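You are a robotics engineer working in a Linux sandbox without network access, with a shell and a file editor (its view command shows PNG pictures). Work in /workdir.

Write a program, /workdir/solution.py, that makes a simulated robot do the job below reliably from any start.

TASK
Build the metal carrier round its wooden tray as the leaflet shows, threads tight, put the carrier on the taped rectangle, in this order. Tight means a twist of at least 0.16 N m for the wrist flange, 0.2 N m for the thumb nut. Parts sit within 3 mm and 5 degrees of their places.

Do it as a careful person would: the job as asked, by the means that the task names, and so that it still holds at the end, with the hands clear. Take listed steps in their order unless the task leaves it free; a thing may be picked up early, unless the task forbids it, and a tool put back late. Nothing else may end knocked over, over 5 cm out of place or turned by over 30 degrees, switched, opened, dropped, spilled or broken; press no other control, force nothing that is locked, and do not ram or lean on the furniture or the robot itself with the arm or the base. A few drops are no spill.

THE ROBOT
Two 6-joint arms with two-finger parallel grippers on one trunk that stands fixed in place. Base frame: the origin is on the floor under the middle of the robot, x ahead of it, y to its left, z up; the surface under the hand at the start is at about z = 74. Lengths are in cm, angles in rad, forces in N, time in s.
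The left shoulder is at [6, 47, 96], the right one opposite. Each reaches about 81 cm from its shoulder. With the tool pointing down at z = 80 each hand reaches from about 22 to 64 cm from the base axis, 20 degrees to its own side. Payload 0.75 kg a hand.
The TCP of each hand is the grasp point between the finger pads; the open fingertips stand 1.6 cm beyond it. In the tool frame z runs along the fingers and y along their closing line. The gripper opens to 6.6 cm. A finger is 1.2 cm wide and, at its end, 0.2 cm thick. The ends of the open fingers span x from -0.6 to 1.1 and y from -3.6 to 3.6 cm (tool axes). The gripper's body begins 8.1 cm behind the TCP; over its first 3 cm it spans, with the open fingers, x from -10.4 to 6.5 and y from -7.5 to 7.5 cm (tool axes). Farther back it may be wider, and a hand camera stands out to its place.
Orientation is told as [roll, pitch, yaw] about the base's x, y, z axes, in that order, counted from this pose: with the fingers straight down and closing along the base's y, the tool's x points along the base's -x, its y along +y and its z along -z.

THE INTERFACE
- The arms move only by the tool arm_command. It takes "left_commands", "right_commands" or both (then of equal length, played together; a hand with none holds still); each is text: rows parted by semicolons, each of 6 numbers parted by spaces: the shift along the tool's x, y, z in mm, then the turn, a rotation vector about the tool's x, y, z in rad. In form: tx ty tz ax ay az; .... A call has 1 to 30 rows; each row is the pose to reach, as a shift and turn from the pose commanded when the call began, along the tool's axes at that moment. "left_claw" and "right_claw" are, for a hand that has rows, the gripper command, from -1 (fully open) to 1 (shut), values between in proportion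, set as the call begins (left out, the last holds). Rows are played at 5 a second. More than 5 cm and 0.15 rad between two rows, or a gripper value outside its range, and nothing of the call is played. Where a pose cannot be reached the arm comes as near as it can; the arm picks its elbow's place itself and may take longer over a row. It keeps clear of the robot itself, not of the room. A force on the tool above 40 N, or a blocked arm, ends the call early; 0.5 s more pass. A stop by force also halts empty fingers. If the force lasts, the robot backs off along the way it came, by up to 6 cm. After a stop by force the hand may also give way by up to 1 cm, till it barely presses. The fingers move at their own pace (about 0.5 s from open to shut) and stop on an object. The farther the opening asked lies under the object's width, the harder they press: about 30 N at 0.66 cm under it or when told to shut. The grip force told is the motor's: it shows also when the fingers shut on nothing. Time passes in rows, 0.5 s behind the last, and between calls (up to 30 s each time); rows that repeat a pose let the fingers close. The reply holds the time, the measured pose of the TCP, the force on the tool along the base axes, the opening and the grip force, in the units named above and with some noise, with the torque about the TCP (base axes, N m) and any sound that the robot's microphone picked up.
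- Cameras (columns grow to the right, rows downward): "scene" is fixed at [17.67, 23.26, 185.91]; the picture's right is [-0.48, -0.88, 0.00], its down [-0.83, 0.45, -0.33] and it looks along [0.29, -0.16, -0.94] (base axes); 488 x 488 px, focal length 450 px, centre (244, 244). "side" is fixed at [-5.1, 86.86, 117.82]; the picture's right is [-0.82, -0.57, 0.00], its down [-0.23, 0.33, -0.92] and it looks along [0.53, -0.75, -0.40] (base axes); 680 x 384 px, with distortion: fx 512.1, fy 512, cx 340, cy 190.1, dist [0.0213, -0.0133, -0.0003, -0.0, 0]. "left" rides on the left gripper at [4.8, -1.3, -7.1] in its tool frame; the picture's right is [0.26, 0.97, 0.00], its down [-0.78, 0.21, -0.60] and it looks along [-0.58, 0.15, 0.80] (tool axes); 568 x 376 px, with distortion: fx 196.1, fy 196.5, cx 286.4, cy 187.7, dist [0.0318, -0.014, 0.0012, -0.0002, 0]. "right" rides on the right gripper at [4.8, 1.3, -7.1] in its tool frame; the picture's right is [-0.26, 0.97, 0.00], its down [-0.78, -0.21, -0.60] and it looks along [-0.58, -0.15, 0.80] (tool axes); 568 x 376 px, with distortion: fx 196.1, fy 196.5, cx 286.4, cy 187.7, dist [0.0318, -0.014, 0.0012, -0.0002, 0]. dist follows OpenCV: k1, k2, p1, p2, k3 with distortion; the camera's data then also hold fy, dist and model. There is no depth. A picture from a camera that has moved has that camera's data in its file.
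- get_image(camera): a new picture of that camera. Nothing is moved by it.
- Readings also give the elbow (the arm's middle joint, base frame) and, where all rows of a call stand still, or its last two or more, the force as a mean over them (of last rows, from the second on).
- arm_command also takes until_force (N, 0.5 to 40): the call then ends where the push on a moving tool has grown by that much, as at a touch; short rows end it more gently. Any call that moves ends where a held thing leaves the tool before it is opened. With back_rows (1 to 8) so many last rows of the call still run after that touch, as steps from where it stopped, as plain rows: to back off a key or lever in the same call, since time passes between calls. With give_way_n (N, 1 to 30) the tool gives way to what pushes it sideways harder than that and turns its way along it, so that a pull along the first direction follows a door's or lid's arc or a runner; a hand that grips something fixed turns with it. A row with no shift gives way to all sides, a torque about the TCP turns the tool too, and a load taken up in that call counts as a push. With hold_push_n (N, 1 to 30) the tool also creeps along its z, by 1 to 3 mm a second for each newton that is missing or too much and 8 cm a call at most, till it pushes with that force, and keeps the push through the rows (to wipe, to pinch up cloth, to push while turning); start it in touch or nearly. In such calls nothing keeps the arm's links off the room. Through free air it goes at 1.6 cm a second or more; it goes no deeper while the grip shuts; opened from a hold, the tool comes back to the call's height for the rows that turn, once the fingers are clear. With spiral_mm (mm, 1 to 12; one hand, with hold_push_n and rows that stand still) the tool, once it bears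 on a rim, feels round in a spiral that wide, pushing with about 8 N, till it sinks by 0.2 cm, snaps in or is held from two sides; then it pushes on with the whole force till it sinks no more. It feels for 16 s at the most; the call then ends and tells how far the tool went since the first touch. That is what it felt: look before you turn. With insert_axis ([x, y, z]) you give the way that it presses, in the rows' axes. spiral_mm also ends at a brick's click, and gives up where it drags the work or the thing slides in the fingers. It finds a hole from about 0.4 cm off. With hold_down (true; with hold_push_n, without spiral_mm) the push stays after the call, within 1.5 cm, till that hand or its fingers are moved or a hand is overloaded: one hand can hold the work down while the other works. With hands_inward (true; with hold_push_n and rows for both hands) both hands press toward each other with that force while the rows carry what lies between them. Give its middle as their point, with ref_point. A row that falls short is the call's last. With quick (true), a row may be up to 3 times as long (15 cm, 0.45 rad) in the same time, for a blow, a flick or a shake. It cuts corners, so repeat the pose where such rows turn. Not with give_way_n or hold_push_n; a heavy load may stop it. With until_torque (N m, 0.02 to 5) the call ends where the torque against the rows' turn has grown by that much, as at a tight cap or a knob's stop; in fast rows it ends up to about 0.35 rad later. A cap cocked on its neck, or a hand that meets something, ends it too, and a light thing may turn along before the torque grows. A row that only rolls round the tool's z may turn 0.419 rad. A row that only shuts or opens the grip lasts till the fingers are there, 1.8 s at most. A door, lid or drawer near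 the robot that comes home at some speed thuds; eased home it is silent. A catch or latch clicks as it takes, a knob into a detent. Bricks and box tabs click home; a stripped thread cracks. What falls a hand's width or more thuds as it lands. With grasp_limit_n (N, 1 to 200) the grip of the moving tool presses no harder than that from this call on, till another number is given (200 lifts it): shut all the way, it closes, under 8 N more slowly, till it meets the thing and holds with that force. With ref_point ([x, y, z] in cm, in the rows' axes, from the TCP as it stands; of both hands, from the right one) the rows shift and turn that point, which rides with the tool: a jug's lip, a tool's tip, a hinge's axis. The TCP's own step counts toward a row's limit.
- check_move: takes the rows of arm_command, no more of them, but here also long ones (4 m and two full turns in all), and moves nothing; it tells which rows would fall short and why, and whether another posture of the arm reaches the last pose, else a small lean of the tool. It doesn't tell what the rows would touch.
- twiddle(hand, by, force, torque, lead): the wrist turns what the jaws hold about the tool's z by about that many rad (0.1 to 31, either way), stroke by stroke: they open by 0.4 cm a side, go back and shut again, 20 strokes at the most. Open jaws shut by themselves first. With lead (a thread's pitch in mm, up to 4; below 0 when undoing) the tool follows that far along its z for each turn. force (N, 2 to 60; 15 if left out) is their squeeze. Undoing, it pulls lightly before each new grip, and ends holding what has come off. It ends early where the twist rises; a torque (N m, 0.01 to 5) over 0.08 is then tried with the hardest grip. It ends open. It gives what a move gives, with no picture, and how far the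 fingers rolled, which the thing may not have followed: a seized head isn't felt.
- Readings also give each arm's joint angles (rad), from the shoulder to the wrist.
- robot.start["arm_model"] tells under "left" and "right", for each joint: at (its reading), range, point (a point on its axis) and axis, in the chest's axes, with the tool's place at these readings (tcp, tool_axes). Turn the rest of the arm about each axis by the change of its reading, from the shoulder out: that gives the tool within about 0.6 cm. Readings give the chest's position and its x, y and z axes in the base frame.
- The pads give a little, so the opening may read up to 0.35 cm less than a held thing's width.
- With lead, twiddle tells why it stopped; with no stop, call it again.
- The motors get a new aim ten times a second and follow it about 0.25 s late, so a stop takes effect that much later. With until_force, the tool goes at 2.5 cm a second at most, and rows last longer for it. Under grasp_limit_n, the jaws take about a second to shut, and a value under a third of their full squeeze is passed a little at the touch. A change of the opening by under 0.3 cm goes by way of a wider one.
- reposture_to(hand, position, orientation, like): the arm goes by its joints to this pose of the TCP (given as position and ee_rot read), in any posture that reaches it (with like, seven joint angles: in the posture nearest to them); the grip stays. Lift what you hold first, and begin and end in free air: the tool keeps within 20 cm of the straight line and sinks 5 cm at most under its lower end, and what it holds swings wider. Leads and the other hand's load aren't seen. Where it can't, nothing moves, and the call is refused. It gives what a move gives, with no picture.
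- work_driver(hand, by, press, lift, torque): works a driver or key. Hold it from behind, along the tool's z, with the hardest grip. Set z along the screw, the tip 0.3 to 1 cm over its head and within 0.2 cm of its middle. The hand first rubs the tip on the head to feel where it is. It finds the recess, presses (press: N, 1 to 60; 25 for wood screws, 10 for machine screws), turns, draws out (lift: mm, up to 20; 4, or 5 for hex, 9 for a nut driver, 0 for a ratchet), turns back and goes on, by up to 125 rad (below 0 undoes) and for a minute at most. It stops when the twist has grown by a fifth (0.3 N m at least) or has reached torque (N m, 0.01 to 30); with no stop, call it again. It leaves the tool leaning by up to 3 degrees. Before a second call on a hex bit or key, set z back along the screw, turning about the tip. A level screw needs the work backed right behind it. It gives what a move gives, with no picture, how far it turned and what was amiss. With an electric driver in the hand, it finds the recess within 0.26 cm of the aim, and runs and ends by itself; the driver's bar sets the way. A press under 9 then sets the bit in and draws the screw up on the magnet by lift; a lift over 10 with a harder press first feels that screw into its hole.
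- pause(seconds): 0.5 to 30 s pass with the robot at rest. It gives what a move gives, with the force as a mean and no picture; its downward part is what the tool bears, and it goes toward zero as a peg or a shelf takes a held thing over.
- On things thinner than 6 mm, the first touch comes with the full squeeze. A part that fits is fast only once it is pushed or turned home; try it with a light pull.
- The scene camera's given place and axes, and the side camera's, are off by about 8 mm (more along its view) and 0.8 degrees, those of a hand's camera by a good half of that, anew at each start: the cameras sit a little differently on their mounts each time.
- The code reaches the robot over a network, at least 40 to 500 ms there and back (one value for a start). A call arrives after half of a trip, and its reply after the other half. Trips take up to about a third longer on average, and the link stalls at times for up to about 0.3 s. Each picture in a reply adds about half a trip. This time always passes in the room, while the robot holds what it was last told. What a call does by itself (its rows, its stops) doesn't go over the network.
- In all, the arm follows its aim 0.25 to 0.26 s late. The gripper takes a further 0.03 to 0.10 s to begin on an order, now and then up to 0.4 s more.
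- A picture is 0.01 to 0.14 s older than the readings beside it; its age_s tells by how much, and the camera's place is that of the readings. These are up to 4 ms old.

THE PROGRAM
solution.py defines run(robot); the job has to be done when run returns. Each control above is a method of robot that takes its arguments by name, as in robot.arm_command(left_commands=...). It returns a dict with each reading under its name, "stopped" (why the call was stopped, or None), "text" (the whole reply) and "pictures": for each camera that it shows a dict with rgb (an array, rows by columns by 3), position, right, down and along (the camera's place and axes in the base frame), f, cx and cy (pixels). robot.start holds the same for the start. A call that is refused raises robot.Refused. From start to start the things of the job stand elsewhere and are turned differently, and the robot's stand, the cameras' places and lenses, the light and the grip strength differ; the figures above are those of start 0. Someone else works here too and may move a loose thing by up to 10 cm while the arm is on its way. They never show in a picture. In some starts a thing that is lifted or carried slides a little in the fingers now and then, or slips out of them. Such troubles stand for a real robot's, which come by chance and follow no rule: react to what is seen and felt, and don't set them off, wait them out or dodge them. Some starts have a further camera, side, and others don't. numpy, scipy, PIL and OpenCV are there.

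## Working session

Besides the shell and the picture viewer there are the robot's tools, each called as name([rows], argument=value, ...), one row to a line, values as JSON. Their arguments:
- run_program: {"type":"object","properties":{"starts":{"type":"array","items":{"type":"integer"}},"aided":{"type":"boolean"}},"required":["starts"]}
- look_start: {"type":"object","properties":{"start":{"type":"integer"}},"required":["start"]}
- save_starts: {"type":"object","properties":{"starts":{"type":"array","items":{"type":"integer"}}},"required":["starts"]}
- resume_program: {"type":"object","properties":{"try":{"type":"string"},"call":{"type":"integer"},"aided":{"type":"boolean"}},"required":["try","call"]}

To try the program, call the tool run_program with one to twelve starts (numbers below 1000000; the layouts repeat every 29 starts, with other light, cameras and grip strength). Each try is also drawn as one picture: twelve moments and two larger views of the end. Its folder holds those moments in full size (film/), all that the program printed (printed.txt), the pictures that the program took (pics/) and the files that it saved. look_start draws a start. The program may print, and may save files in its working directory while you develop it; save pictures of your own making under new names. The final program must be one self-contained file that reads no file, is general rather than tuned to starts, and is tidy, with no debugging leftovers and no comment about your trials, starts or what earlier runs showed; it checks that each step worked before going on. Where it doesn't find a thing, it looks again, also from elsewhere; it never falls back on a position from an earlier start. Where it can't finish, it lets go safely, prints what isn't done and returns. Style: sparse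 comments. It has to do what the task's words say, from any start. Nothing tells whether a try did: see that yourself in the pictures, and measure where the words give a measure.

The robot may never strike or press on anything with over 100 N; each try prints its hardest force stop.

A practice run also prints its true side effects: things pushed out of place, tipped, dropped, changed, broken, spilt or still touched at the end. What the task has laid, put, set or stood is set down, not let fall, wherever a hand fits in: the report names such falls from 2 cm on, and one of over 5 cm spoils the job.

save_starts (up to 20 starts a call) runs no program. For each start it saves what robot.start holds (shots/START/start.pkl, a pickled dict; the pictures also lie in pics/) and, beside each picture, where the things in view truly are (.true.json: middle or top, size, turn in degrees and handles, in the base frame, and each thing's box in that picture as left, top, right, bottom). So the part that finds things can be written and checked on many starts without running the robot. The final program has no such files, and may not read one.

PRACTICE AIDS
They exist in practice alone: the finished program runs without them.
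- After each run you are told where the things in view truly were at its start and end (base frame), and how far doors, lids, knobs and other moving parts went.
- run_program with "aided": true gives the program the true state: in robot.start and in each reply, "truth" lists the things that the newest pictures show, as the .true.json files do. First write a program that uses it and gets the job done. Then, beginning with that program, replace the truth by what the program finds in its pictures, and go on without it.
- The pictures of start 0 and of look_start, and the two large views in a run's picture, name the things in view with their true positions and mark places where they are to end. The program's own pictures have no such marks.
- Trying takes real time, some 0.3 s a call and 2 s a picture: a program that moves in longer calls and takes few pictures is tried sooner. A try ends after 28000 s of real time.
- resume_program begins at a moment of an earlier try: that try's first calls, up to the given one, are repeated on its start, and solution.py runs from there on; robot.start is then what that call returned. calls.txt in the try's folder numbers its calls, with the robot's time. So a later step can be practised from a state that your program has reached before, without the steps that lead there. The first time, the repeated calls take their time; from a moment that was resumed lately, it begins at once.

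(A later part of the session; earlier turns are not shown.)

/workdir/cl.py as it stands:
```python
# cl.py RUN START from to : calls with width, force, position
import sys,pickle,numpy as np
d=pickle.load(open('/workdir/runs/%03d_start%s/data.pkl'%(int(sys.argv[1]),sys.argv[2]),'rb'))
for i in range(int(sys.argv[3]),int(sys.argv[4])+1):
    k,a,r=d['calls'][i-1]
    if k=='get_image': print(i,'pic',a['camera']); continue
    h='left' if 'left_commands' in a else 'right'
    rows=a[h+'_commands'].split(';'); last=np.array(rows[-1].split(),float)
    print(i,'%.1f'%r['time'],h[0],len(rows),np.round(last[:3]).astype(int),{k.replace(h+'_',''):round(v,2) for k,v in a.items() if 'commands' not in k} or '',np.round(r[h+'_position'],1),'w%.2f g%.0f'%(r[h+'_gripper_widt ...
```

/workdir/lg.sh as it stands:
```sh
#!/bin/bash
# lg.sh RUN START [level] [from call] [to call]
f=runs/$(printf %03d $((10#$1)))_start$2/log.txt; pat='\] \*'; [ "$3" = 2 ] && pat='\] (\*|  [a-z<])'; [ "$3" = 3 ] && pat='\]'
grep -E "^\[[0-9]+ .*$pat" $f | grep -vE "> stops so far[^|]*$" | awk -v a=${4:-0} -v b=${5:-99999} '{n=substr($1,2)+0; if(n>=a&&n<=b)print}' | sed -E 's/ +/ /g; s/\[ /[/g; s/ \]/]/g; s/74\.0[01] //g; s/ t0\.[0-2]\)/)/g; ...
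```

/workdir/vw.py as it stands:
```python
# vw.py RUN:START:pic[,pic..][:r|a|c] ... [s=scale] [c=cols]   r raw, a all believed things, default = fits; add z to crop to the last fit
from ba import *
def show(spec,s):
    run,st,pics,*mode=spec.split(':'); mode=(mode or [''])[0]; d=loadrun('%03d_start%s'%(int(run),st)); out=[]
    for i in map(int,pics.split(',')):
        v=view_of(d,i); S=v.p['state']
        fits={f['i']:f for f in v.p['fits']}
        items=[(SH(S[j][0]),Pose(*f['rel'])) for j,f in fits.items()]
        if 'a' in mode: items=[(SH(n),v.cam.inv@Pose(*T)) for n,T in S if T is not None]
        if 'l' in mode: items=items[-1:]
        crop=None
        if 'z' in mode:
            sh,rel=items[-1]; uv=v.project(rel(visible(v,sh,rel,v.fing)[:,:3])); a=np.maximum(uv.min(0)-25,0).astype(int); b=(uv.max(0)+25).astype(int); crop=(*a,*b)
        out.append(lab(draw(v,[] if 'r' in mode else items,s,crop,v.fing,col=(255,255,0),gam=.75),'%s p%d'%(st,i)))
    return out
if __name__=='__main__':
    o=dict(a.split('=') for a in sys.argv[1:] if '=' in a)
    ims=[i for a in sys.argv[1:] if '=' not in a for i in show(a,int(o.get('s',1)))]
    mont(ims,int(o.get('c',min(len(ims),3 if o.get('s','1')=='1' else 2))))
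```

View /workdir/runs/015_start13/film.png

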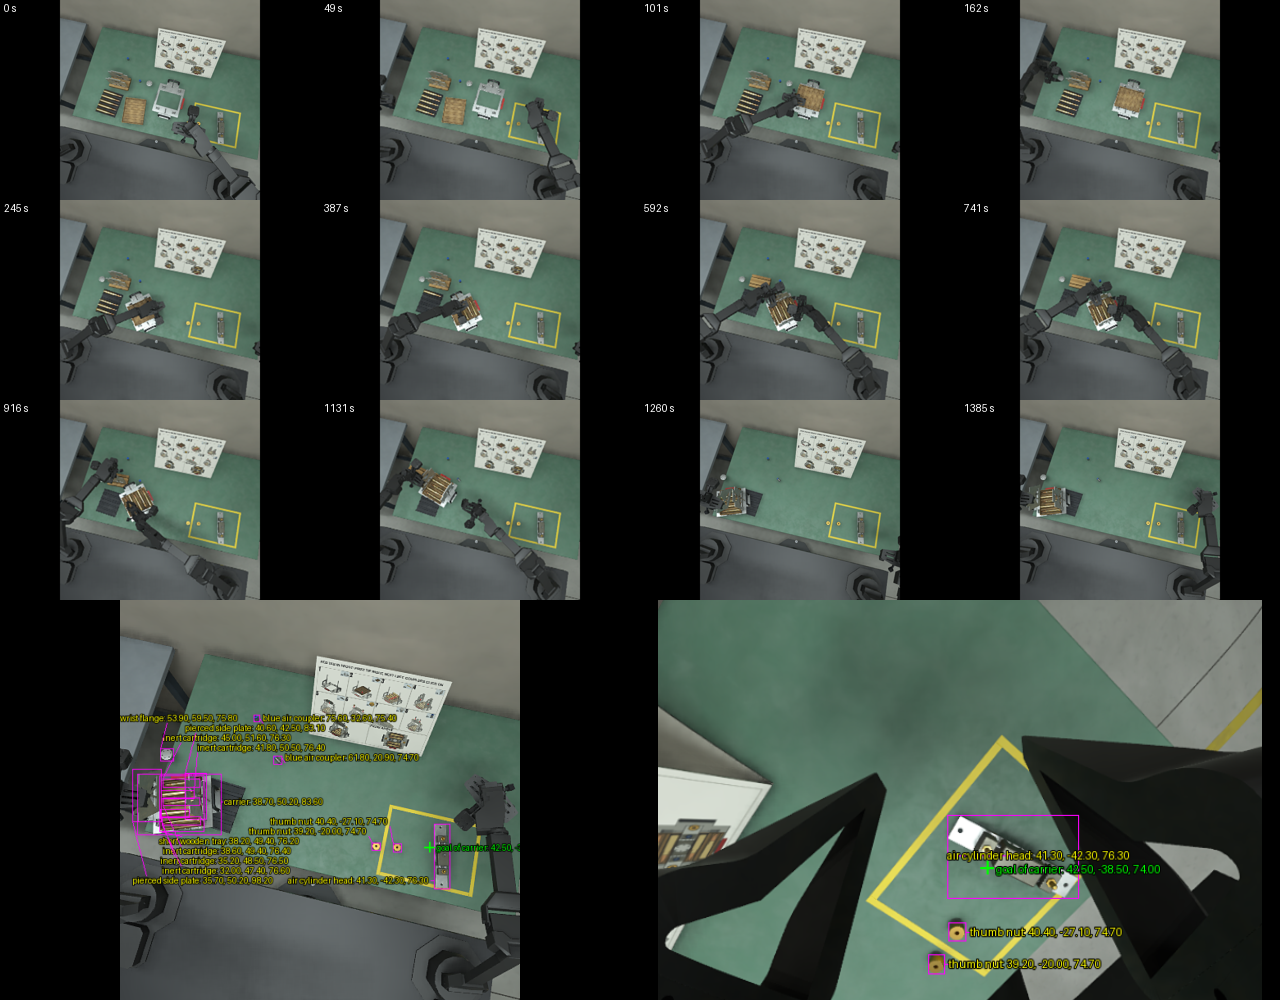

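```bash
cd /workdir && W=175 ./lg.sh 15 13 2 300 530 | grep -v "settle" | head -120
```

```text
[303 527s p83] * installed plate [-0.02 -0.04 0.00|0.1 0.2 0.1] T[-8.1 -0.06 7.9] y0 t0
[303 527s p83] * take left plate (59.48 33.69 75.00 y0.0) lean-15 skew0 cost1.9
[312 547s p85] taken w0.35 F[-2. 0. -10.] inhand [0.15 -0.21 -0.02|0.6 0.6 -0.5] T[28.47 5.07 12.2] y-40 t1
[316 562s p85] watch 1 dist 25 [-0.65 -0.45 0.61]
[318 562s p87] sight plate [0.28 0.04 4.24|-0.0 -0.1 -0.0] w0.35 F[2. -2. 4.] T[8.33 -0.11 12.2] y0 t1
[321 565s p89] sight plate [-0.33 -0.26 3.23|-0.6 2.1 -0.6] w0.35 F[4. -2. 3.] T[8.2 -0.26 11.1] y0 t0
[321 565s p89] aligned [-0.33 -0.26 3.23|-0.6 2.1 -0.6]
[325 568s p91] sight plate [0.68 -0.10 2.48|-0.4 -1.4 0.6] w0.35 F[9. -6. 1.] T[8.55 -0.16 10.5] y0 t2
[325 568s p91] aligned [0.68 -0.10 2.48|-0.4 -1.4 0.6]
[333 575s p93] sight plate [0.36 -0.18 2.62|-0.6 -1.2 0.1] w0.35 F[1. -2. -3.] T[8.26 -0.19 10.6] y0 t2
[333 575s p93] aligned [0.36 -0.18 2.62|-0.6 -1.2 0.1]
[336 580s p93] dipped [-0.00 -0.19 2.06|-0.4 -0.7 -0.2] w0.35 F[-4. 3. 5.] T[8.06 -0.28 10.] y-1 t1
[339 590s p93] feel [0.02 -0.44 1.98|-1.1 -0.1 0.3] -> [-0.16 -0.08 1.51|-0.5 0.3 0.0] w0.35 F[1. -1. 7.]
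[342 599s p93] feel [-0.00 -0.37 1.49|-0.8 0.0 0.2] -> [-0.16 0.04 1.03|-0.3 0.4 -0.1] w0.35 F[-1. 1. 5.]
[343 600s p93] lower False calls 7 [0.06 -0.20 0.99|-0.7 -0.1 -0.0] w0.35 F[-1. 2. 11.] T[8.15 -1.12 9.3] y-1 t9
[346 603s p95] sight plate [0.08 -2.06 3.26|-8.4 0.1 -0.4] w0.35 F[-0. -0. -9.] T[8.14 -0.98 11.2] y-1 t9
[350 608s p97] sight plate [0.27 0.06 3.11|-0.2 -0.2 -0.0] w0.35 F[-14. 10. -5.] T[8.25 -0.05 11.1] y0 t0
[350 608s p97] aligned [0.27 0.06 3.11|-0.2 -0.2 -0.0]
[354 611s p99] sight plate [0.32 -0.27 2.76|-0.5 -0.2 0.3] w0.35 F[-1. 1. -4.] T[8.28 -0.33 10.7] y0 t1
[354 611s p99] aligned [0.32 -0.27 2.76|-0.5 -0.2 0.3]
[358 618s p99] dipped [0.13 -0.16 2.15|-0.2 0.3 0.1] w0.35 F[-12. 9. 2.] T[8.34 -0.25 10.1] y0 t0
[361 627s p99] feel [0.28 -0.32 2.16|-0.6 -0.3 0.2] -> [-0.01 -0.28 2.14|-0.6 0.3 0.1] w0.35 F[-3. 2. 6.]
[364 636s p99] feel [0.28 -0.37 2.12|-0.8 -0.5 0.4] -> [-0.01 -0.36 2.12|-0.9 0.0 0.2] w0.35 F[-1. 0. 7.]
[365 638s p99] lower False calls 7 [0.18 -0.40 2.13|-0.9 -0.4 -0.1] w0.35 F[3. -1. 11.] T[8.28 -0.33 10.1] y0 t0
[368 640s p101] sight plate [0.27 -0.10 2.89|0.2 -0.2 -0.0] w0.35 F[-1. 0. -10.] T[8.28 -0.33 10.9] y0 t0
[368 640s p101] aligned [0.27 -0.10 2.89|0.2 -0.2 -0.0]
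[374 645s p103] sight plate [0.07 -0.18 2.66|-0.3 0.5 -0.2] w0.35 F[0. -2. -1.] T[8.2 -0.26 10.7] y0 t1
[374 645s p103] aligned [0.07 -0.18 2.66|-0.3 0.5 -0.2]
[377 650s p103] dipped [0.03 -0.12 2.15|-0.2 0.4 -0.1] w0.35 F[-6. 5. 6.] T[8.34 -0.25 10.1] y0 t1
[380 660s p103] feel [0.13 -0.35 2.12|-0.7 -0.1 0.0] -> [-0.13 -0.34 2.13|-0.6 0.3 -0.1] w0.35 F[-2. 2. 7.]
[383 669s p103] feel [0.12 -0.45 2.10|-0.9 -0.3 -0.0] -> [-0.11 -0.41 2.08|-0.9 -0.1 -0.2] w0.35 F[-6. 3. 6.]
[384 671s p103] lower False calls 7 [0.11 -0.49 2.08|-1.1 -0.3 0.1] w0.35 F[3. -4. 15.] T[8.28 -0.33 10.1] y0 t1
[387 673s p105] sight plate [0.33 -0.25 3.04|-0.1 -0.8 0.4] w0.35 F[2. -1. -8.] T[8.28 -0.33 11.] y0 t1
[387 673s p105] aligned [0.33 -0.25 3.04|-0.1 -0.8 0.4]
[391 676s p107] sight plate [0.29 -0.39 2.69|-0.1 -0.7 0.3] w0.35 F[-3. 3. -4.] T[8.23 -0.55 10.7] y0 t1
[391 676s p107] aligned [0.29 -0.39 2.69|-0.1 -0.7 0.3]
[393 680s p107] dipped [-0.06 -0.15 2.07|0.7 -0.2 0.3] w0.35 F[-10. 8. 3.] T[8.15 -0.48 10.1] y0 t1
[396 689s p107] feel [-0.04 -0.46 1.94|-0.8 0.2 0.5] -> [-0.18 -0.01 1.48|-0.1 0.6 0.6] w0.35 F[-7. 6. 2.]
[399 698s p107] feel [0.13 -0.41 1.36|-0.7 -0.2 0.1] -> [-0.13 0.06 0.99|0.0 0.3 -0.0] w0.35 F[-4. 4. 6.]
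[400 700s p107] lower False calls 7 [0.04 -0.14 0.95|-0.2 -0.0 0.1] w0.35 F[-4. 4. 12.] T[8.14 -0.84 9.3] y1 t9
[403 702s p109] sight plate [0.30 -1.93 3.15|-8.0 -0.3 0.8] w0.35 F[-1. 1. -10.] T[8.28 -0.82 11.2] y1 t9
[407 707s p111] sight plate [0.25 -0.13 3.24|-0.7 -0.5 0.4] w0.35 F[-15. 10. -5.] T[8.18 0.02 11.3] y1 t1
[407 707s p111] aligned [0.25 -0.13 3.24|-0.7 -0.5 0.4]
[413 712s p113] sight plate [0.30 -0.25 2.80|-0.3 -0.3 0.1] w0.35 F[0. -1. -4.] T[8.27 -0.18 10.9] y0 t1
[413 712s p113] aligned [0.30 -0.25 2.80|-0.3 -0.3 0.1]
[418 720s p113] dipped [-0.23 0.28 1.78|1.3 0.5 -0.2] w0.35 F[-11. 8. 1.] T[8.1 0.08 9.8] y0 t1
[421 730s p113] feel [-0.08 -0.15 1.67|-0.5 -0.1 -0.1] -> [-0.49 0.16 1.09|0.2 0.4 -0.2] w0.35 F[-2. -0. 4.]
[425 741s p113] feel [-0.45 -0.17 0.82|-0.3 0.1 -0.4] -> [-0.76 -0.03 0.50|-0.0 0.5 -0.6] w0.36 F[-7. 2. 3.]
[426 743s p113] lower False calls 8 [-0.60 -0.16 0.43|-0.3 0.2 -0.5] w0.36 F[-1. -5. 15.] T[7.75 -0.03 8.5] y0 t3
[429 745s p115] sight plate [-0.40 0.11 2.96|0.5 0.1 0.0] w0.33 F[-1. 2. -9.] T[7.68 0.03 10.9] y0 t1
[429 745s p115] aligned [-0.40 0.11 2.96|0.5 0.1 0.0]
[433 748s p117] sight plate [0.30 -0.17 2.63|0.2 -0.9 0.2] w0.33 F[-0. 1. -7.] T[8.21 -0.26 10.6] y0 t1
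[433 748s p117] aligned [0.30 -0.17 2.63|0.2 -0.9 0.2]
[438 752s p119] sight plate [0.15 -0.40 2.76|-0.1 -0.5 0.0] w0.33 F[1. -1. -2.] T[8.09 -0.42 10.8] y0 t1
[438 752s p119] aligned [0.15 -0.40 2.76|-0.1 -0.5 0.0]
[446 763s p119] dipped [-0.06 -0.20 2.08|0.4 -0.2 0.0] w0.33 F[-11. 9. 3.] T[8.07 -0.28 10.1] y0 t0
[449 772s p119] feel [0.00 -0.35 1.97|-0.6 -0.3 -0.1] -> [-0.20 0.05 1.57|0.1 0.1 -0.1] w0.33 F[-7. 5. 4.]
[452 782s p119] feel [-0.13 -0.30 1.51|-0.4 -0.0 0.1] -> [-0.32 -0.02 1.30|0.0 0.2 -0.0] w0.33 F[-2. 1. 7.]
[453 784s p119] lower False calls 7 [-0.24 -0.26 1.26|-0.4 0.1 -0.2] w0.33 F[1. -3. 14.] T[8. -0.86 9.5] y0 t6
[456 786s p121] sight plate [-0.03 -1.44 2.91|-5.3 -0.2 -0.1] w0.33 F[-2. 1. -9.] T[8. -0.86 11.1] y0 t6
[460 790s p123] sight plate [0.33 -0.01 3.11|-0.2 -0.4 0.3] w0.33 F[-16. 13. -6.] T[8.33 -0.1 11.2] y0 t1
[460 790s p123] aligned [0.33 -0.01 3.11|-0.2 -0.4 0.3]
[464 793s p125] sight plate [0.33 -0.35 2.70|-0.1 -0.1 0.3] w0.33 F[17. -14. -1.] T[8.31 -0.46 10.8] y0 t1
[464 793s p125] aligned [0.33 -0.35 2.70|-0.1 -0.1 0.3]
[468 799s p125] dipped [-0.10 -0.03 1.94|0.8 0.4 -0.3] w0.33 F[-3. 1. 5.] T[8.15 -0.34 10.] y-1 t1
[471 809s p125] feel [-0.03 -0.18 1.88|-0.4 -0.0 -0.1] -> [-0.44 0.15 1.30|0.4 0.5 0.0] w0.33 F[-2. 1. 4.]
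[475 820s p125] feel [-0.44 -0.24 0.92|-0.3 0.2 -0.2] -> [-0.64 -0.02 0.52|0.3 0.2 -0.2] w0.37 F[-5. 2. 4.]
[476 822s p125] lower False calls 8 [-0.53 -0.31 0.35|-0.1 -0.1 -0.3] w0.37 F[5. -10. 14.] T[7.7 -0.12 8.4] y0 t3
[479 825s p127] sight plate [-0.41 0.01 3.00|1.5 0.3 -0.1] w0.35 F[-2. 2. -9.] T[7.63 -0.19 11.] y-1 t2
[479 825s p127] aligned [-0.41 0.01 3.00|1.5 0.3 -0.1]
[489 834s p129] sight plate [0.15 -0.16 2.84|0.3 -0.2 0.1] w0.35 F[4. -3. -2.] T[8.07 -0.28 10.9] y0 t1
[489 834s p129] aligned [0.15 -0.16 2.84|0.3 -0.2 0.1]
[492 839s p129] dipped [-0.24 0.19 1.75|0.8 0.5 0.2] w0.35 F[-7. 4. 0.] T[7.97 -0.08 9.8] y0 t1
[497 852s p129] feel [-0.39 -0.13 0.91|-0.5 -0.1 -0.2] -> [-0.66 0.12 0.48|0.2 0.1 -0.4] w0.35 F[-1. -2. 4.]
[500 862s p129] feel [-0.55 -0.08 0.43|-0.2 -0.1 -0.4] -> [-0.60 -0.06 0.35|-0.1 -0.1 -0.4] w0.37 F[4. -6. 11.]
[501 864s p129] lower False calls 9 [-0.58 -0.07 0.34|-0.1 -0.1 -0.4] w0.37 F[2. -6. 14.] T[7.76 -0.04 8.4] y0 t3
[504 866s p131] sight plate [-1.12 1.90 1.67|2.5 -2.8 -1.7] w0.39 F[-4. 4. -21.] T[7.61 -0.05 9.7] y0 t7
[508 871s p133] sight plate [-0.85 1.26 1.59|2.6 -3.0 -1.0] w0.47 F[-20. 14. -16.] T[7.55 -0.12 9.6] y0 t7
[512 875s p135] sight plate [-0.94 -0.06 1.64|3.4 -2.3 -1.4] w0.51 F[-23. 13. -16.] T[7.68 -0.1 9.6] y0 t7
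[516 880s p137] * TROUBLE the plate is not where it should be measure<sight<align<aim<insert<lodge<install<persist
[523 906s p137] watch 1 dist 38 [0.6 0.48 0.63]
[525 906s p139] sight plate [-1.15 -1.70 3.92|0.3 -0.7 -3.1] w0.31 F[5. -1. 4.] T[18.1 5.03 12.1] y140 t10
[528 909s p141] sight plate [1.54 -1.97 2.81|-7.3 -5.9 0.9] w0.31 F[-17. 3. -2.] T[20.06 5.31 11.] y143 t10
```

```bash
cd /workdir && W=175 ./lg.sh 15 13 1 0 310 | tail -24; sed -n '/def carrier_shape/,/def pad_shape/p' src/c_parts.py; sed -n '/def cartridge_shape/,/def head_shape/p' src/c_parts.py; head -30 src/c_parts.py; python vw.py 15:13:90,91,94,95:r s=1.3 c=2
```

```text
[35 78s p16] * STEP 1 room for the tray
[35 78s p16] * STEP 2 the tray
[35 78s p16] * take left tray (39.38 18.44 y97.0) lean30 skew0 cost0.6
[65 125s p26] * installed tray [0.16 -0.16 -0.04|0.0 -0.2 0.1] T[0.07 -0.2 1.5] y-180 t0
[65 125s p26] * STEP 3 room for building
[68 138s p27] * take left flange (60.90 13.08 y-0.1) lean-30 skew0 cost1.0
[85 171s p31] * set_down flange (55.50 46.50 y-60.0) -> (55.95 46.70 73.97 y-60.1)
[100 200s p35] * drag (53.24 -3.02 y-2.3) for (39.50 13.50 y42.5) -> (40.65 12.46 74.07 y37.8) [([40.2, 11.6, 82.9], 38.0)]
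[100 200s p35] * STEP 4 the cartridges
[100 200s p35] * take left cartridge (44.20 36.86 75.37 y-94.6) lean0 skew0 cost0.0
[130 250s p41] * installed cartridge [0.23 0.03 0.04|0.0 0.8 -1.1] T[0.29 -6.86 1.7] y92 t91
[130 250s p41] * take left cartridge (37.42 37.36 75.37 y-94.4) lean0 skew0 cost0.0
[163 311s p47] * installed cartridge [-0.16 0.26 -0.05|-0.0 1.2 0.3] T[0.33 -3.79 1.7] y-87 t91
[163 311s p47] * take left cartridge (34.04 37.60 75.37 y-94.4) lean-15 skew0 cost0.2
[188 356s p53] * installed cartridge [0.20 -0.32 0.03|0.0 0.1 -0.4] T[0.33 -0.45 1.7] y92 t91
[188 356s p53] * take left cartridge (40.80 37.08 75.38 y-94.4) lean0 skew0 cost0.0
[210 389s p59] * installed cartridge [-0.44 -0.08 0.26|0.0 -0.2 0.5] T[0.29 3.31 1.7] y-89 t91
[210 389s p59] * take left cartridge (47.57 36.57 75.38 y-94.4) lean30 skew0 cost0.8
[237 435s p65] * take left cartridge (34.44 37.56 75.29 y85.8 t0.5) lean0 skew0 cost0.0
[264 471s p71] * installed cartridge [0.17 -0.28 -0.13|0.0 0.8 -0.6] T[0.32 6.37 1.7] y92 t91
[264 471s p71] * STEP 5 the side plates
[264 471s p71] * take left plate (54.50 33.90 75.00 y0.0) lean-15 skew0 cost0.7
[303 527s p83] * installed plate [-0.02 -0.04 0.00|0.1 0.2 0.1] T[-8.1 -0.06 7.9] y0 t0
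[303 527s p83] * take left plate (59.48 33.69 75.00 y0.0) lean-15 skew0 cost1.9
def carrier_shape(x=10.6, y=9.38, win_x=5.54, win_y=7.84, ear_x=13.6, ear_y=4.48, post=3.8, bar=0.56, rod=0.29,
                  stop=1.35, tab=0.68, jaw=2.5, gap=0.22, flare=0.36, cheek=0.61, face=0.35):
    S = Shape()
    S.block((-4, 4), (-10.8, -y), (0, tab))
    S.bulk((-x, x), (-10.8, y), (0, FRAME))
    for s in SIDES:
        for xs, ys in (((s * win_x, s * x), (-y, y)), ((-win_x, win_x), (s * win_y, s * y)),
                       ((s * x, s * ear_x), (-ear_y, ear_y))):
            S.loop(grid(xs, ys, [face])[[0, 1, 3, 2]])
        S.block((-3, 3), (s * 9.1, s * 9.35), (FRAME, stop))
        S.post(s * ROD, (FRAME, ROD_TOP - 0.2), rod, ends=(0.5, 0))
        S.cone((s * ROD, 0, ROD_TOP - 0.2), (s * ROD, 0, ROD_TOP), rod, 0.2, ends=(0, 1))
        S.cone((s * HANDLE, 0.8 - post, HANDLE_Z), (s * HANDLE, post - 0.8, HANDLE_Z), bar)
        S.bulk((-3, 3), (s * 9.1, s * 9.35), (0, stop))
        S.bulk((s * ROD - 0.3, s * ROD + 0.3), (-0.3, 0.3), (0, ROD_TOP))
        S.bulk((s * HANDLE - 0.5, s * HANDLE + 0.5), (-4.3, 4.3), (HANDLE_Z - 0.5, HANDLE_Z + 0.5))
        for t in SIDES:
            S.bulk((s * HANDLE - 0.6, s * HANDLE + 0.6), (t * 3.2, t * 4.4), (0, HANDLE_Z))
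            S.cone((s * HANDLE, t * post, 0.8), (s * HANDLE, t * post, HANDLE_Z - 0.8), bar)
            S.bulk((s * SLOT - cheek, s * SLOT + cheek), (t * 4.6, t * 7.1), (0, jaw))
            S.block((s * SLOT - cheek, s * SLOT + cheek), (t * 6.82, t * 7.03), (FRAME, jaw))
            for k in SIDES:
                S.solid([(s * SLOT + k * dx, t * dy, z) for dy in (4.6, 6.65)
                         for dx, z in ((gap, FRAME), (cheek, FRAME), (flare, jaw), (cheek, jaw))], 1)
    S.paint(grid((-3, -1.5, 0, 1.5, 3), [-10.1], [tab]), RED, 1.5)
    S.paint(grid((-9.5, -6.6, 6.6, 9.5), (-8, -3, 3, 8), [FRAME]), GREY, 1.5)
    S.paint(grid((-HANDLE, HANDLE), (-2.5, 0, 2.5), [HANDLE_Z]), DARK, 0.5)
    return S


def tray_shape(x=7.3, y=8.9, z=2.2, wall=0.31, floor=0.42, rib=0.98, rib_half=0.545, rib_x=6.85):
    S = Shape()
    S.block((-x, x), (-y, y), (0, floor), 0)
    S.bulk((-x, x), (-y, y), (0, floor))
    for outline in (oblong(x, y, z), oblong(x - wall, y - wall, z), oblong(x, y, 0)):
        S.loop(outline)
    for s in SIDES:
        for xs, ys in (((s * x, s * (x - wall)), (-y, y)), ((-x, x), (s * y, s * (y - wall)))):
            S.block(xs, ys, (0, z), 0)
            S.bulk(xs, ys, (0, z))
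        for middle in (0.5 * s * PITCH, 1.5 * s * PITCH):
            S.block((-rib_x, rib_x), (middle - rib_half, middle + rib_half), (floor, rib))
        S.block((-rib_x, rib_x), (s * (2.5 * PITCH - rib_half), s * (y - wall)), (floor, rib))
    S.paint(grid((-6, -2, 2, 6), (-7.6, -2.5, 2.5, 7.6), [1.5]), WARM, 2)
    S.paint(np.r_[grid((-9, 9), (-6, 0, 6), [0]), grid((-5, 0, 5), (-10.6, 10.6), [0])], GROUND, 0.7)
    return S


def cartridge_shape():
    S = Shape()
    S.cone((-6.8, 0, 0), (-6.68, 0, 0), 1.0, ends=(1.5, 0.5))
    S.cone((-6.25, 0, 0), (0.72, 0, 0), 1.04, 0.93, ends=(1, 0))
    S.cone((0.72, 0, 0), (1.6, 0, 0), 0.93, 0.7)
    S.cone((1.6, 0, 0), (3.04, 0, 0), 0.7, ends=(0, 1.5))
    S.cone((3.04, 0, 0), (4.3, 0, 0), 0.65, 0.6)
    S.cone((4.3, 0, 0), (5.5, 0, 0), 0.6, 0.47)
    S.cone((5.5, 0, 0), (6.8, 0, 0), 0.47, 0.05, w=2)
    S.bulk((-6.8, 2), (-1, 1), (-1, 1))
    S.bulk((2, 6.8), (-0.6, 0.6), (-0.6, 0.6))
    S.paint(grid((-6, -4, -2, 0, 2, 4, 5), (-0.45, 0.45), [0.3]), WARM)
    return S


def pad_shape(x=7.22, y=8.5, z=1.02, floor=0.3, rib=0.54):
def cartridge_shape():
    S = Shape()
    S.cone((-6.8, 0, 0), (-6.68, 0, 0), 1.0, ends=(1.5, 0.5))
    S.cone((-6.25, 0, 0), (0.72, 0, 0), 1.04, 0.93, ends=(1, 0))
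    S.cone((0.72, 0, 0), (1.6, 0, 0), 0.93, 0.7)
    S.cone((1.6, 0, 0), (3.04, 0, 0), 0.7, ends=(0, 1.5))
    S.cone((3.04, 0, 0), (4.3, 0, 0), 0.65, 0.6)
    S.cone((4.3, 0, 0), (5.5, 0, 0), 0.6, 0.47)
    S.cone((5.5, 0, 0), (6.8, 0, 0), 0.47, 0.05, w=2)
    S.bulk((-6.8, 2), (-1, 1), (-1, 1))
    S.bulk((2, 6.8), (-0.6, 0.6), (-0.6, 0.6))
    S.paint(grid((-6, -4, -2, 0, 2, 4, 5), (-0.45, 0.45), [0.3]), WARM)
    return S


def pad_shape(x=7.22, y=8.5, z=1.02, floor=0.3, rib=0.54):
    S = Shape()
    S.block((-x, x), (-y, y), (0, floor))
    S.bulk((-x, x), (-y, y), (0, floor))
    for middle in PITCH * np.arange(-2.5, 3):
        S.block((-x, x), np.clip((middle - rib, middle + rib), -y, y), (floor, z), 0.6)
    S.paint(grid((-5.5, 0, 5.5), PITCH * np.arange(-1.5, 2), [z]), DARK, 1)
    S.paint(grid((-6, -2, 2, 6), (-7.5, -3.4, 0, 3.4, 7.5), [z]), OTHER, 1)
    S.paint(np.r_[grid((-9, 9), (-6, 0, 6), [0]), grid((-5, 0, 5), (-10.3, 10.3), [0])], GROUND, 0.7)
    return S


def plate_shape(x=0.2, y=6.6, z=15.0, shoulder=12.36, tab=4.0, a=3.48, az=11.58, bz=7.0, sill=2.17, c=1.45, cz=5.8,
                d=2.1, e=5.57, f=0.5, fz=6.7):
    S = Shape()
    for ys, zs in (((-y, y), (0, shoulder)), ((-tab, tab), (shoulder, z))):
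        S.block((-x, x), ys, zs, 0)
        S.bulk((-x, x), ys, zs)
    half = [(y, 0), (y, shoulder), (tab, shoulder), (tab, z)]
    outline = half + [(-u, v) for u, v in half[::-1]]
    holes = [[(-a, az), (a, az), (0, bz)], [(-c, sill), (c, sill), (0, cz)]]
    holes += [[(s * d, sill), (s * e, sill), (s * f, fz)] for s in SIDES]
    for s in SIDES:
        S.loop([(s * x, u, v) for u, v in outline])
        for hole in holes:
            S.loop([(s * x, u, v) for u, v in hole], 0.5, s * EX)
    for u, v in outline:
        S.line((-x, u, v), (x, u, v), 2)
    return S


def rack_shape(x=4.5, y=7.03, z=2.7, board=0.9, slot=2.5, gap=0.25):
    S = Shape()
    S.block((-x, x), (-y, y), (0, board))
    S.bulk((-x, x), (-y, y), (0, z))
    for xs in ((-x, -slot - gap), (gap - slot, slot - gap), (slot + gap, x)):
        S.block(xs, (-y, y), (board, z))
    S.paint(grid((-3.5, 0, 3.5), (-6, -2, 2, 6), [z]), WARM, 2)
    S.paint(np.r_[grid((-6.5, 6.5), (-5, 0, 5), [0]), grid((-3, 3), (-9, 9), [0])], GROUND, 0.7)
    return S


def head_shape(x=10.8, y=1.97, bar=0.68, hole=0.34, body_x=3.52, body_y=1.81, body=3.26, k0=4.49, k1=6.56, ky=1.63,


ROD, ROD_TOP, SLOT, HANDLE, HANDLE_Z, FRAME = 9.7, 17.8, 8.1, 12.9, 5.4, 0.4
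PITCH, NIPPLE = 3.4, 5.5


def carrier_shape(x=10.6, y=9.38, win_x=5.54, win_y=7.84, ear_x=13.6, ear_y=4.48, post=3.8, bar=0.56, rod=0.29,
                  stop=1.35, tab=0.68, jaw=2.5, gap=0.22, flare=0.36, cheek=0.61, face=0.35):
    S = Shape()
    S.block((-4, 4), (-10.8, -y), (0, tab))
    S.bulk((-x, x), (-10.8, y), (0, FRAME))
    for s in SIDES:
        for xs, ys in (((s * win_x, s * x), (-y, y)), ((-win_x, win_x), (s * win_y, s * y)),
                       ((s * x, s * ear_x), (-ear_y, ear_y))):
            S.loop(grid(xs, ys, [face])[[0, 1, 3, 2]])
        S.block((-3, 3), (s * 9.1, s * 9.35), (FRAME, stop))
        S.post(s * ROD, (FRAME, ROD_TOP - 0.2), rod, ends=(0.5, 0))
        S.cone((s * ROD, 0, ROD_TOP - 0.2), (s * ROD, 0, ROD_TOP), rod, 0.2, ends=(0, 1))
        S.cone((s * HANDLE, 0.8 - post, HANDLE_Z), (s * HANDLE, post - 0.8, HANDLE_Z), bar)
        S.bulk((-3, 3), (s * 9.1, s * 9.35), (0, stop))
        S.bulk((s * ROD - 0.3, s * ROD + 0.3), (-0.3, 0.3), (0, ROD_TOP))
        S.bulk((s * HANDLE - 0.5, s * HANDLE + 0.5), (-4.3, 4.3), (HANDLE_Z - 0.5, HANDLE_Z + 0.5))
        for t in SIDES:
            S.bulk((s * HANDLE - 0.6, s * HANDLE + 0.6), (t * 3.2, t * 4.4), (0, HANDLE_Z))
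            S.cone((s * HANDLE, t * post, 0.8), (s * HANDLE, t * post, HANDLE_Z - 0.8), bar)
            S.bulk((s * SLOT - cheek, s * SLOT + cheek), (t * 4.6, t * 7.1), (0, jaw))
            S.block((s * SLOT - cheek, s * SLOT + cheek), (t * 6.82, t * 7.03), (FRAME, jaw))
            for k in SIDES:
                S.solid([(s * SLOT + k * dx, t * dy, z) for dy in (4.6, 6.65)
                         for dx, z in ((gap, FRAME), (cheek, FRAME), (flare, jaw), (cheek, jaw))], 1)Traceback (most recent call last):
  File "/workdir/vw.py", line 18, in <module>
    ims=[i for a in sys.argv[1:] if '=' not in a for i in show(a,int(o.get('s',1)))]
                                                                 ~~~^^^^^^^^^^^^^^
ValueError: invalid literal for int() with base 10: '1.3'
```

View /workdir/v/a.png

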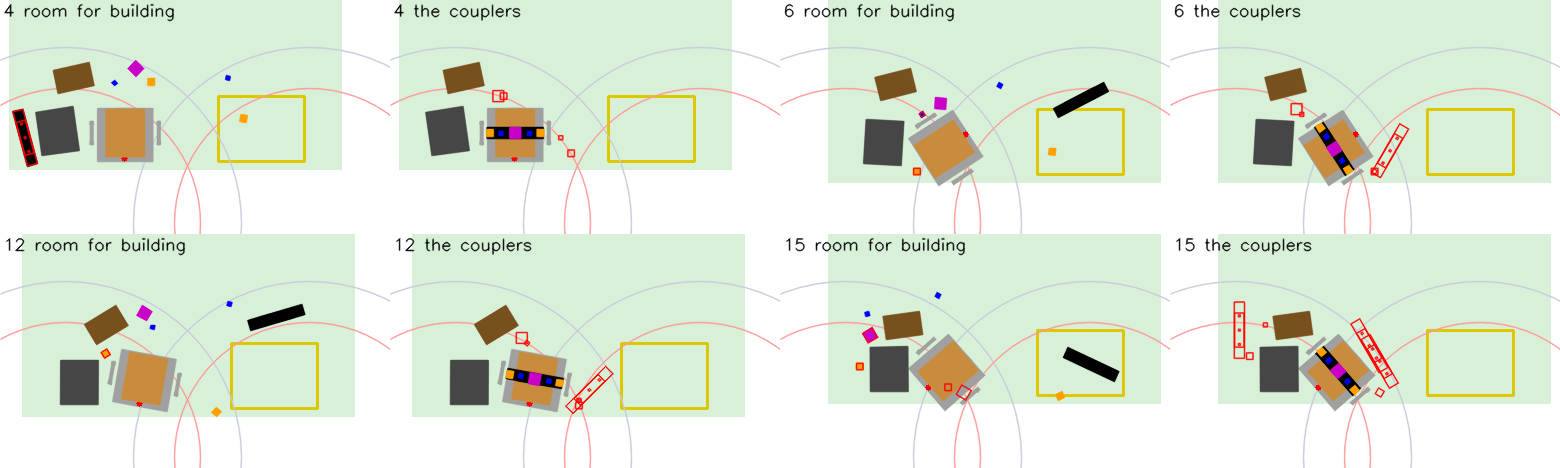

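```bash
cd /workdir && cat vw.py; python vw.py 15:13:94,95,114,115:r s=1 c=2
```

```text
# vw.py RUN:START:pic[,pic..][:r|a|c] ... [s=scale] [c=cols]   r raw, a all believed things, default = fits; add z to crop to the last fit
from ba import *
def show(spec,s):
    run,st,pics,*mode=spec.split(':'); mode=(mode or [''])[0]; d=loadrun('%03d_start%s'%(int(run),st)); out=[]
    for i in map(int,pics.split(',')):
        v=view_of(d,i); S=v.p['state']
        fits={f['i']:f for f in v.p['fits']}
        items=[(SH(S[j][0]),Pose(*f['rel'])) for j,f in fits.items()]
        if 'a' in mode: items=[(SH(n),v.cam.inv@Pose(*T)) for n,T in S if T is not None]
        if 'l' in mode: items=items[-1:]
        crop=None
        if 'z' in mode:
            sh,rel=items[-1]; uv=v.project(rel(visible(v,sh,rel,v.fing)[:,:3])); a=np.maximum(uv.min(0)-25,0).astype(int); b=(uv.max(0)+25).astype(int); crop=(*a,*b)
        out.append(lab(draw(v,[] if 'r' in mode else items,s,crop,v.fing,col=(255,255,0),gam=.75),'%s p%d'%(st,i)))
    return out
if __name__=='__main__':
    o=dict(a.split('=') for a in sys.argv[1:] if '=' in a)
    ims=[i for a in sys.argv[1:] if '=' not in a for i in show(a,int(o.get('s',1)))]
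    mont(ims,int(o.get('c',min(len(ims),3 if o.get('s','1')=='1' else 2))))
```

View /workdir/v/a.png

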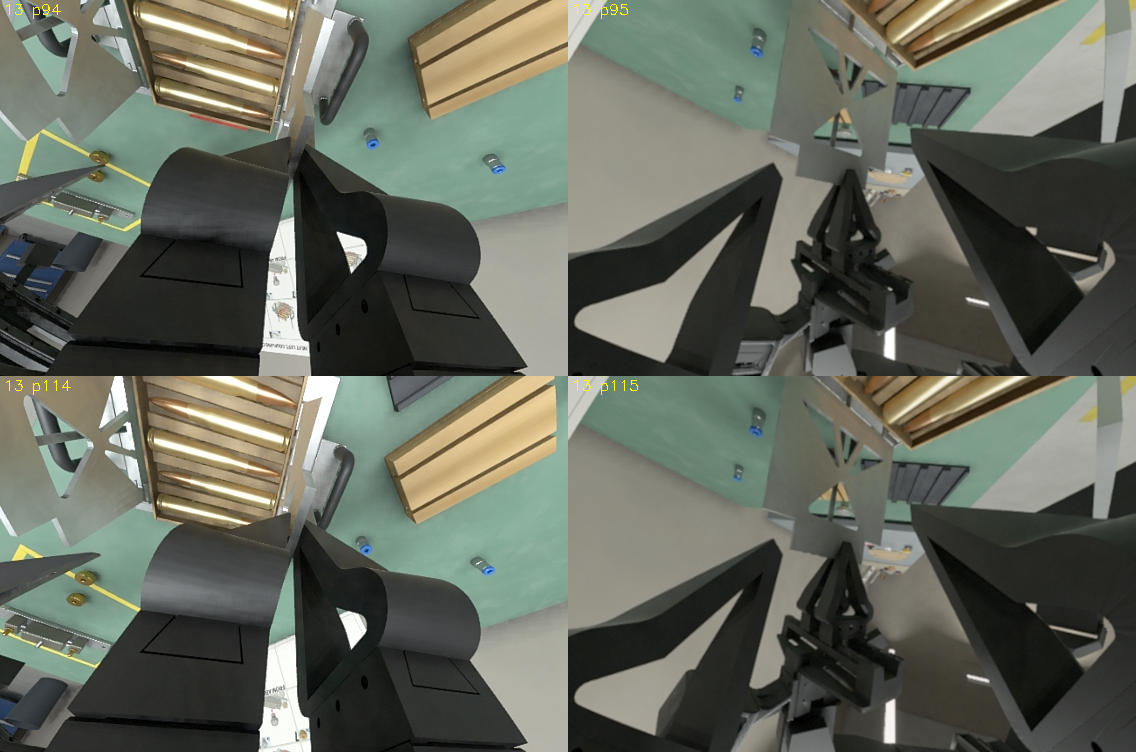

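```bash
cd /workdir && W=175 ./lg.sh 15 13 3 316 395 | grep -v "^\[[0-9 a-z]*\] [0-9]* \(left\|right\)" | head -60; python cl.py 15 13 325 343; tail -4 runs/015_start13/log.txt
```

```text
[316 562s p85] watch 1 dist 25 [-0.65 -0.45 0.61]
[318 562s p87] sight plate [0.28 0.04 4.24|-0.0 -0.1 -0.0] w0.35 F[2. -2. 4.] T[8.33 -0.11 12.2] y0 t1
[321 565s p89] sight plate [-0.33 -0.26 3.23|-0.6 2.1 -0.6] w0.35 F[4. -2. 3.] T[8.2 -0.26 11.1] y0 t0
[321 565s p89] aligned [-0.33 -0.26 3.23|-0.6 2.1 -0.6]
[323 568s p89] settle True 2 [0.16 0.08 0.57|-0.8 -0.2 -0.2]
[325 568s p91] sight plate [0.68 -0.10 2.48|-0.4 -1.4 0.6] w0.35 F[9. -6. 1.] T[8.55 -0.16 10.5] y0 t2
[325 568s p91] aligned [0.68 -0.10 2.48|-0.4 -1.4 0.6]
[331 575s p91] settle True 6 [-0.06 -0.05 0.57|-0.1 -1.1 0.1]
[333 575s p93] sight plate [0.36 -0.18 2.62|-0.6 -1.2 0.1] w0.35 F[1. -2. -3.] T[8.26 -0.19 10.6] y0 t2
[333 575s p93] aligned [0.36 -0.18 2.62|-0.6 -1.2 0.1]
[335 578s p93] settle True 2 [-0.12 -0.16 0.65|-0.2 -1.1 -0.1]
[336 580s p93] dipped [-0.00 -0.19 2.06|-0.4 -0.7 -0.2] w0.35 F[-4. 3. 5.] T[8.06 -0.28 10.] y-1 t1
[339 590s p93] feel [0.02 -0.44 1.98|-1.1 -0.1 0.3] -> [-0.16 -0.08 1.51|-0.5 0.3 0.0] w0.35 F[1. -1. 7.]
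[342 599s p93] feel [-0.00 -0.37 1.49|-0.8 0.0 0.2] -> [-0.16 0.04 1.03|-0.3 0.4 -0.1] w0.35 F[-1. 1. 5.]
[343 600s p93] lower False calls 7 [0.06 -0.20 0.99|-0.7 -0.1 -0.0] w0.35 F[-1. 2. 11.] T[8.15 -1.12 9.3] y-1 t9
[346 603s p95] sight plate [0.08 -2.06 3.26|-8.4 0.1 -0.4] w0.35 F[-0. -0. -9.] T[8.14 -0.98 11.2] y-1 t9
[350 608s p97] sight plate [0.27 0.06 3.11|-0.2 -0.2 -0.0] w0.35 F[-14. 10. -5.] T[8.25 -0.05 11.1] y0 t0
[350 608s p97] aligned [0.27 0.06 3.11|-0.2 -0.2 -0.0]
[352 611s p97] settle True 2 [0.15 -0.01 0.70|-0.4 -0.4 0.2]
[354 611s p99] sight plate [0.32 -0.27 2.76|-0.5 -0.2 0.3] w0.35 F[-1. 1. -4.] T[8.28 -0.33 10.7] y0 t1
[354 611s p99] aligned [0.32 -0.27 2.76|-0.5 -0.2 0.3]
[357 616s p99] settle True 3 [0.17 0.03 0.66|-0.6 -0.3 0.2]
[358 618s p99] dipped [0.13 -0.16 2.15|-0.2 0.3 0.1] w0.35 F[-12. 9. 2.] T[8.34 -0.25 10.1] y0 t0
[361 627s p99] feel [0.28 -0.32 2.16|-0.6 -0.3 0.2] -> [-0.01 -0.28 2.14|-0.6 0.3 0.1] w0.35 F[-3. 2. 6.]
[364 636s p99] feel [0.28 -0.37 2.12|-0.8 -0.5 0.4] -> [-0.01 -0.36 2.12|-0.9 0.0 0.2] w0.35 F[-1. 0. 7.]
[365 638s p99] lower False calls 7 [0.18 -0.40 2.13|-0.9 -0.4 -0.1] w0.35 F[3. -1. 11.] T[8.28 -0.33 10.1] y0 t0
[368 640s p101] sight plate [0.27 -0.10 2.89|0.2 -0.2 -0.0] w0.35 F[-1. 0. -10.] T[8.28 -0.33 10.9] y0 t0
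[368 640s p101] aligned [0.27 -0.10 2.89|0.2 -0.2 -0.0]
[372 645s p101] settle True 4 [0.10 -0.02 0.62|-0.3 -0.4 0.0]
[374 645s p103] sight plate [0.07 -0.18 2.66|-0.3 0.5 -0.2] w0.35 F[0. -2. -1.] T[8.2 -0.26 10.7] y0 t1
[374 645s p103] aligned [0.07 -0.18 2.66|-0.3 0.5 -0.2]
[376 648s p103] settle True 2 [0.21 0.02 0.68|-0.8 -0.2 -0.1]
[377 650s p103] dipped [0.03 -0.12 2.15|-0.2 0.4 -0.1] w0.35 F[-6. 5. 6.] T[8.34 -0.25 10.1] y0 t1
[380 660s p103] feel [0.13 -0.35 2.12|-0.7 -0.1 0.0] -> [-0.13 -0.34 2.13|-0.6 0.3 -0.1] w0.35 F[-2. 2. 7.]
[383 669s p103] feel [0.12 -0.45 2.10|-0.9 -0.3 -0.0] -> [-0.11 -0.41 2.08|-0.9 -0.1 -0.2] w0.35 F[-6. 3. 6.]
[384 671s p103] lower False calls 7 [0.11 -0.49 2.08|-1.1 -0.3 0.1] w0.35 F[3. -4. 15.] T[8.28 -0.33 10.1] y0 t1
[387 673s p105] sight plate [0.33 -0.25 3.04|-0.1 -0.8 0.4] w0.35 F[2. -1. -8.] T[8.28 -0.33 11.] y0 t1
[387 673s p105] aligned [0.33 -0.25 3.04|-0.1 -0.8 0.4]
[389 676s p105] settle True 2 [0.05 -0.26 0.66|0.2 -0.5 0.2]
[391 676s p107] sight plate [0.29 -0.39 2.69|-0.1 -0.7 0.3] w0.35 F[-3. 3. -4.] T[8.23 -0.55 10.7] y0 t1
[391 676s p107] aligned [0.29 -0.39 2.69|-0.1 -0.7 0.3]
[392 678s p107] settle True 1 [0.03 -0.27 0.68|0.3 -0.5 0.2]
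[393 680s p107] dipped [-0.06 -0.15 2.07|0.7 -0.2 0.3] w0.35 F[-10. 8. 3.] T[8.15 -0.48 10.1] y0 t1
325 pic left
326 569.9 l 2 [ -6  -1 -12]  [45.6 17.7 91.9] w0.35 g34 [ 6 -5 -5]  
327 570.9 l 2 [0 0 0]  [45.7 17.8 91.9] w0.35 g33 [ 6 -3 -6]  
328 572.0 l 2 [ 3 -1  9]  [45.7 17.7 92. ] w0.35 g33 [ 1 -1 -3]  
329 573.0 l 2 [1 0 0]  [45.6 17.7 92. ] w0.35 g33 [ 2 -2 -2]  
330 574.1 l 2 [0 0 0]  [45.7 17.8 92. ] w0.35 g33 [ 5 -3 -1]  
331 575.1 l 2 [-1 -1  0]  [45.7 17.8 91.9] w0.35 g33 [ 1 -2 -3]  
332 pic right
333 pic left
334 577.1 l 2 [-5  1 -9]  [45.5 17.7 92. ] w0.35 g33 [ 5 -4 -6]  
335 578.2 l 2 [1 1 6]  [45.6 17.7 92. ] w0.35 g33 [-2  1 -4]  
336 580.2 l 7 [11 -3 21]  [45.6 17.7 91.4] w0.35 g33 [-4  3  5]  
337 581.8 l 5 [3 3 4]  [45.8 17.7 91.3] w0.35 g32 [-2  1  9]  
338 582.9 l 2 [ 1 -2  0]  [45.8 17.7 91.1] w0.35 g33 [ 3 -1 11]  
339 589.5 l 30 [0 0 0]  [45.6 17.8 90.8] w0.35 g33 [ 1 -1  7]  
340 591.1 l 5 [-6  1  2]  [45.8 17.7 90.8] w0.35 g33 [-10   9   5]  
341 592.2 l 2 [ 7 -1  3]  [45.7 17.8 90.6] w0.35 g33 [-2  1  5]  
342 598.8 l 30 [0 0 0]  [45.6 17.9 90.3] w0.35 g33 [-1  1  5]  
343 600.5 l 5 [0 0 6]  [45.8 17.8 90.3] w0.35 g33 [-1  2 11]  

[823 1385s p244] real 2293 cpu 106
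[823 1385s p244] left x [-0.21  0.27 -0.33 -0.42  0.19  0.22] [-0.09 -0.12 -0.77] [ 0.09 -0.68  0.07] stick [ 1.1  1.1  1.4  0.1 -0.3 -0.6]
[823 1385s p244] right x [ 0.06  0.4  -0.19  1.26 -2.96  0.24] [-0.37  0.37  0.25] [ 0.1   0.23 -0.18] stick [ 0.3 -0.5  1.3 -0.4 -0.2  0.3]
```

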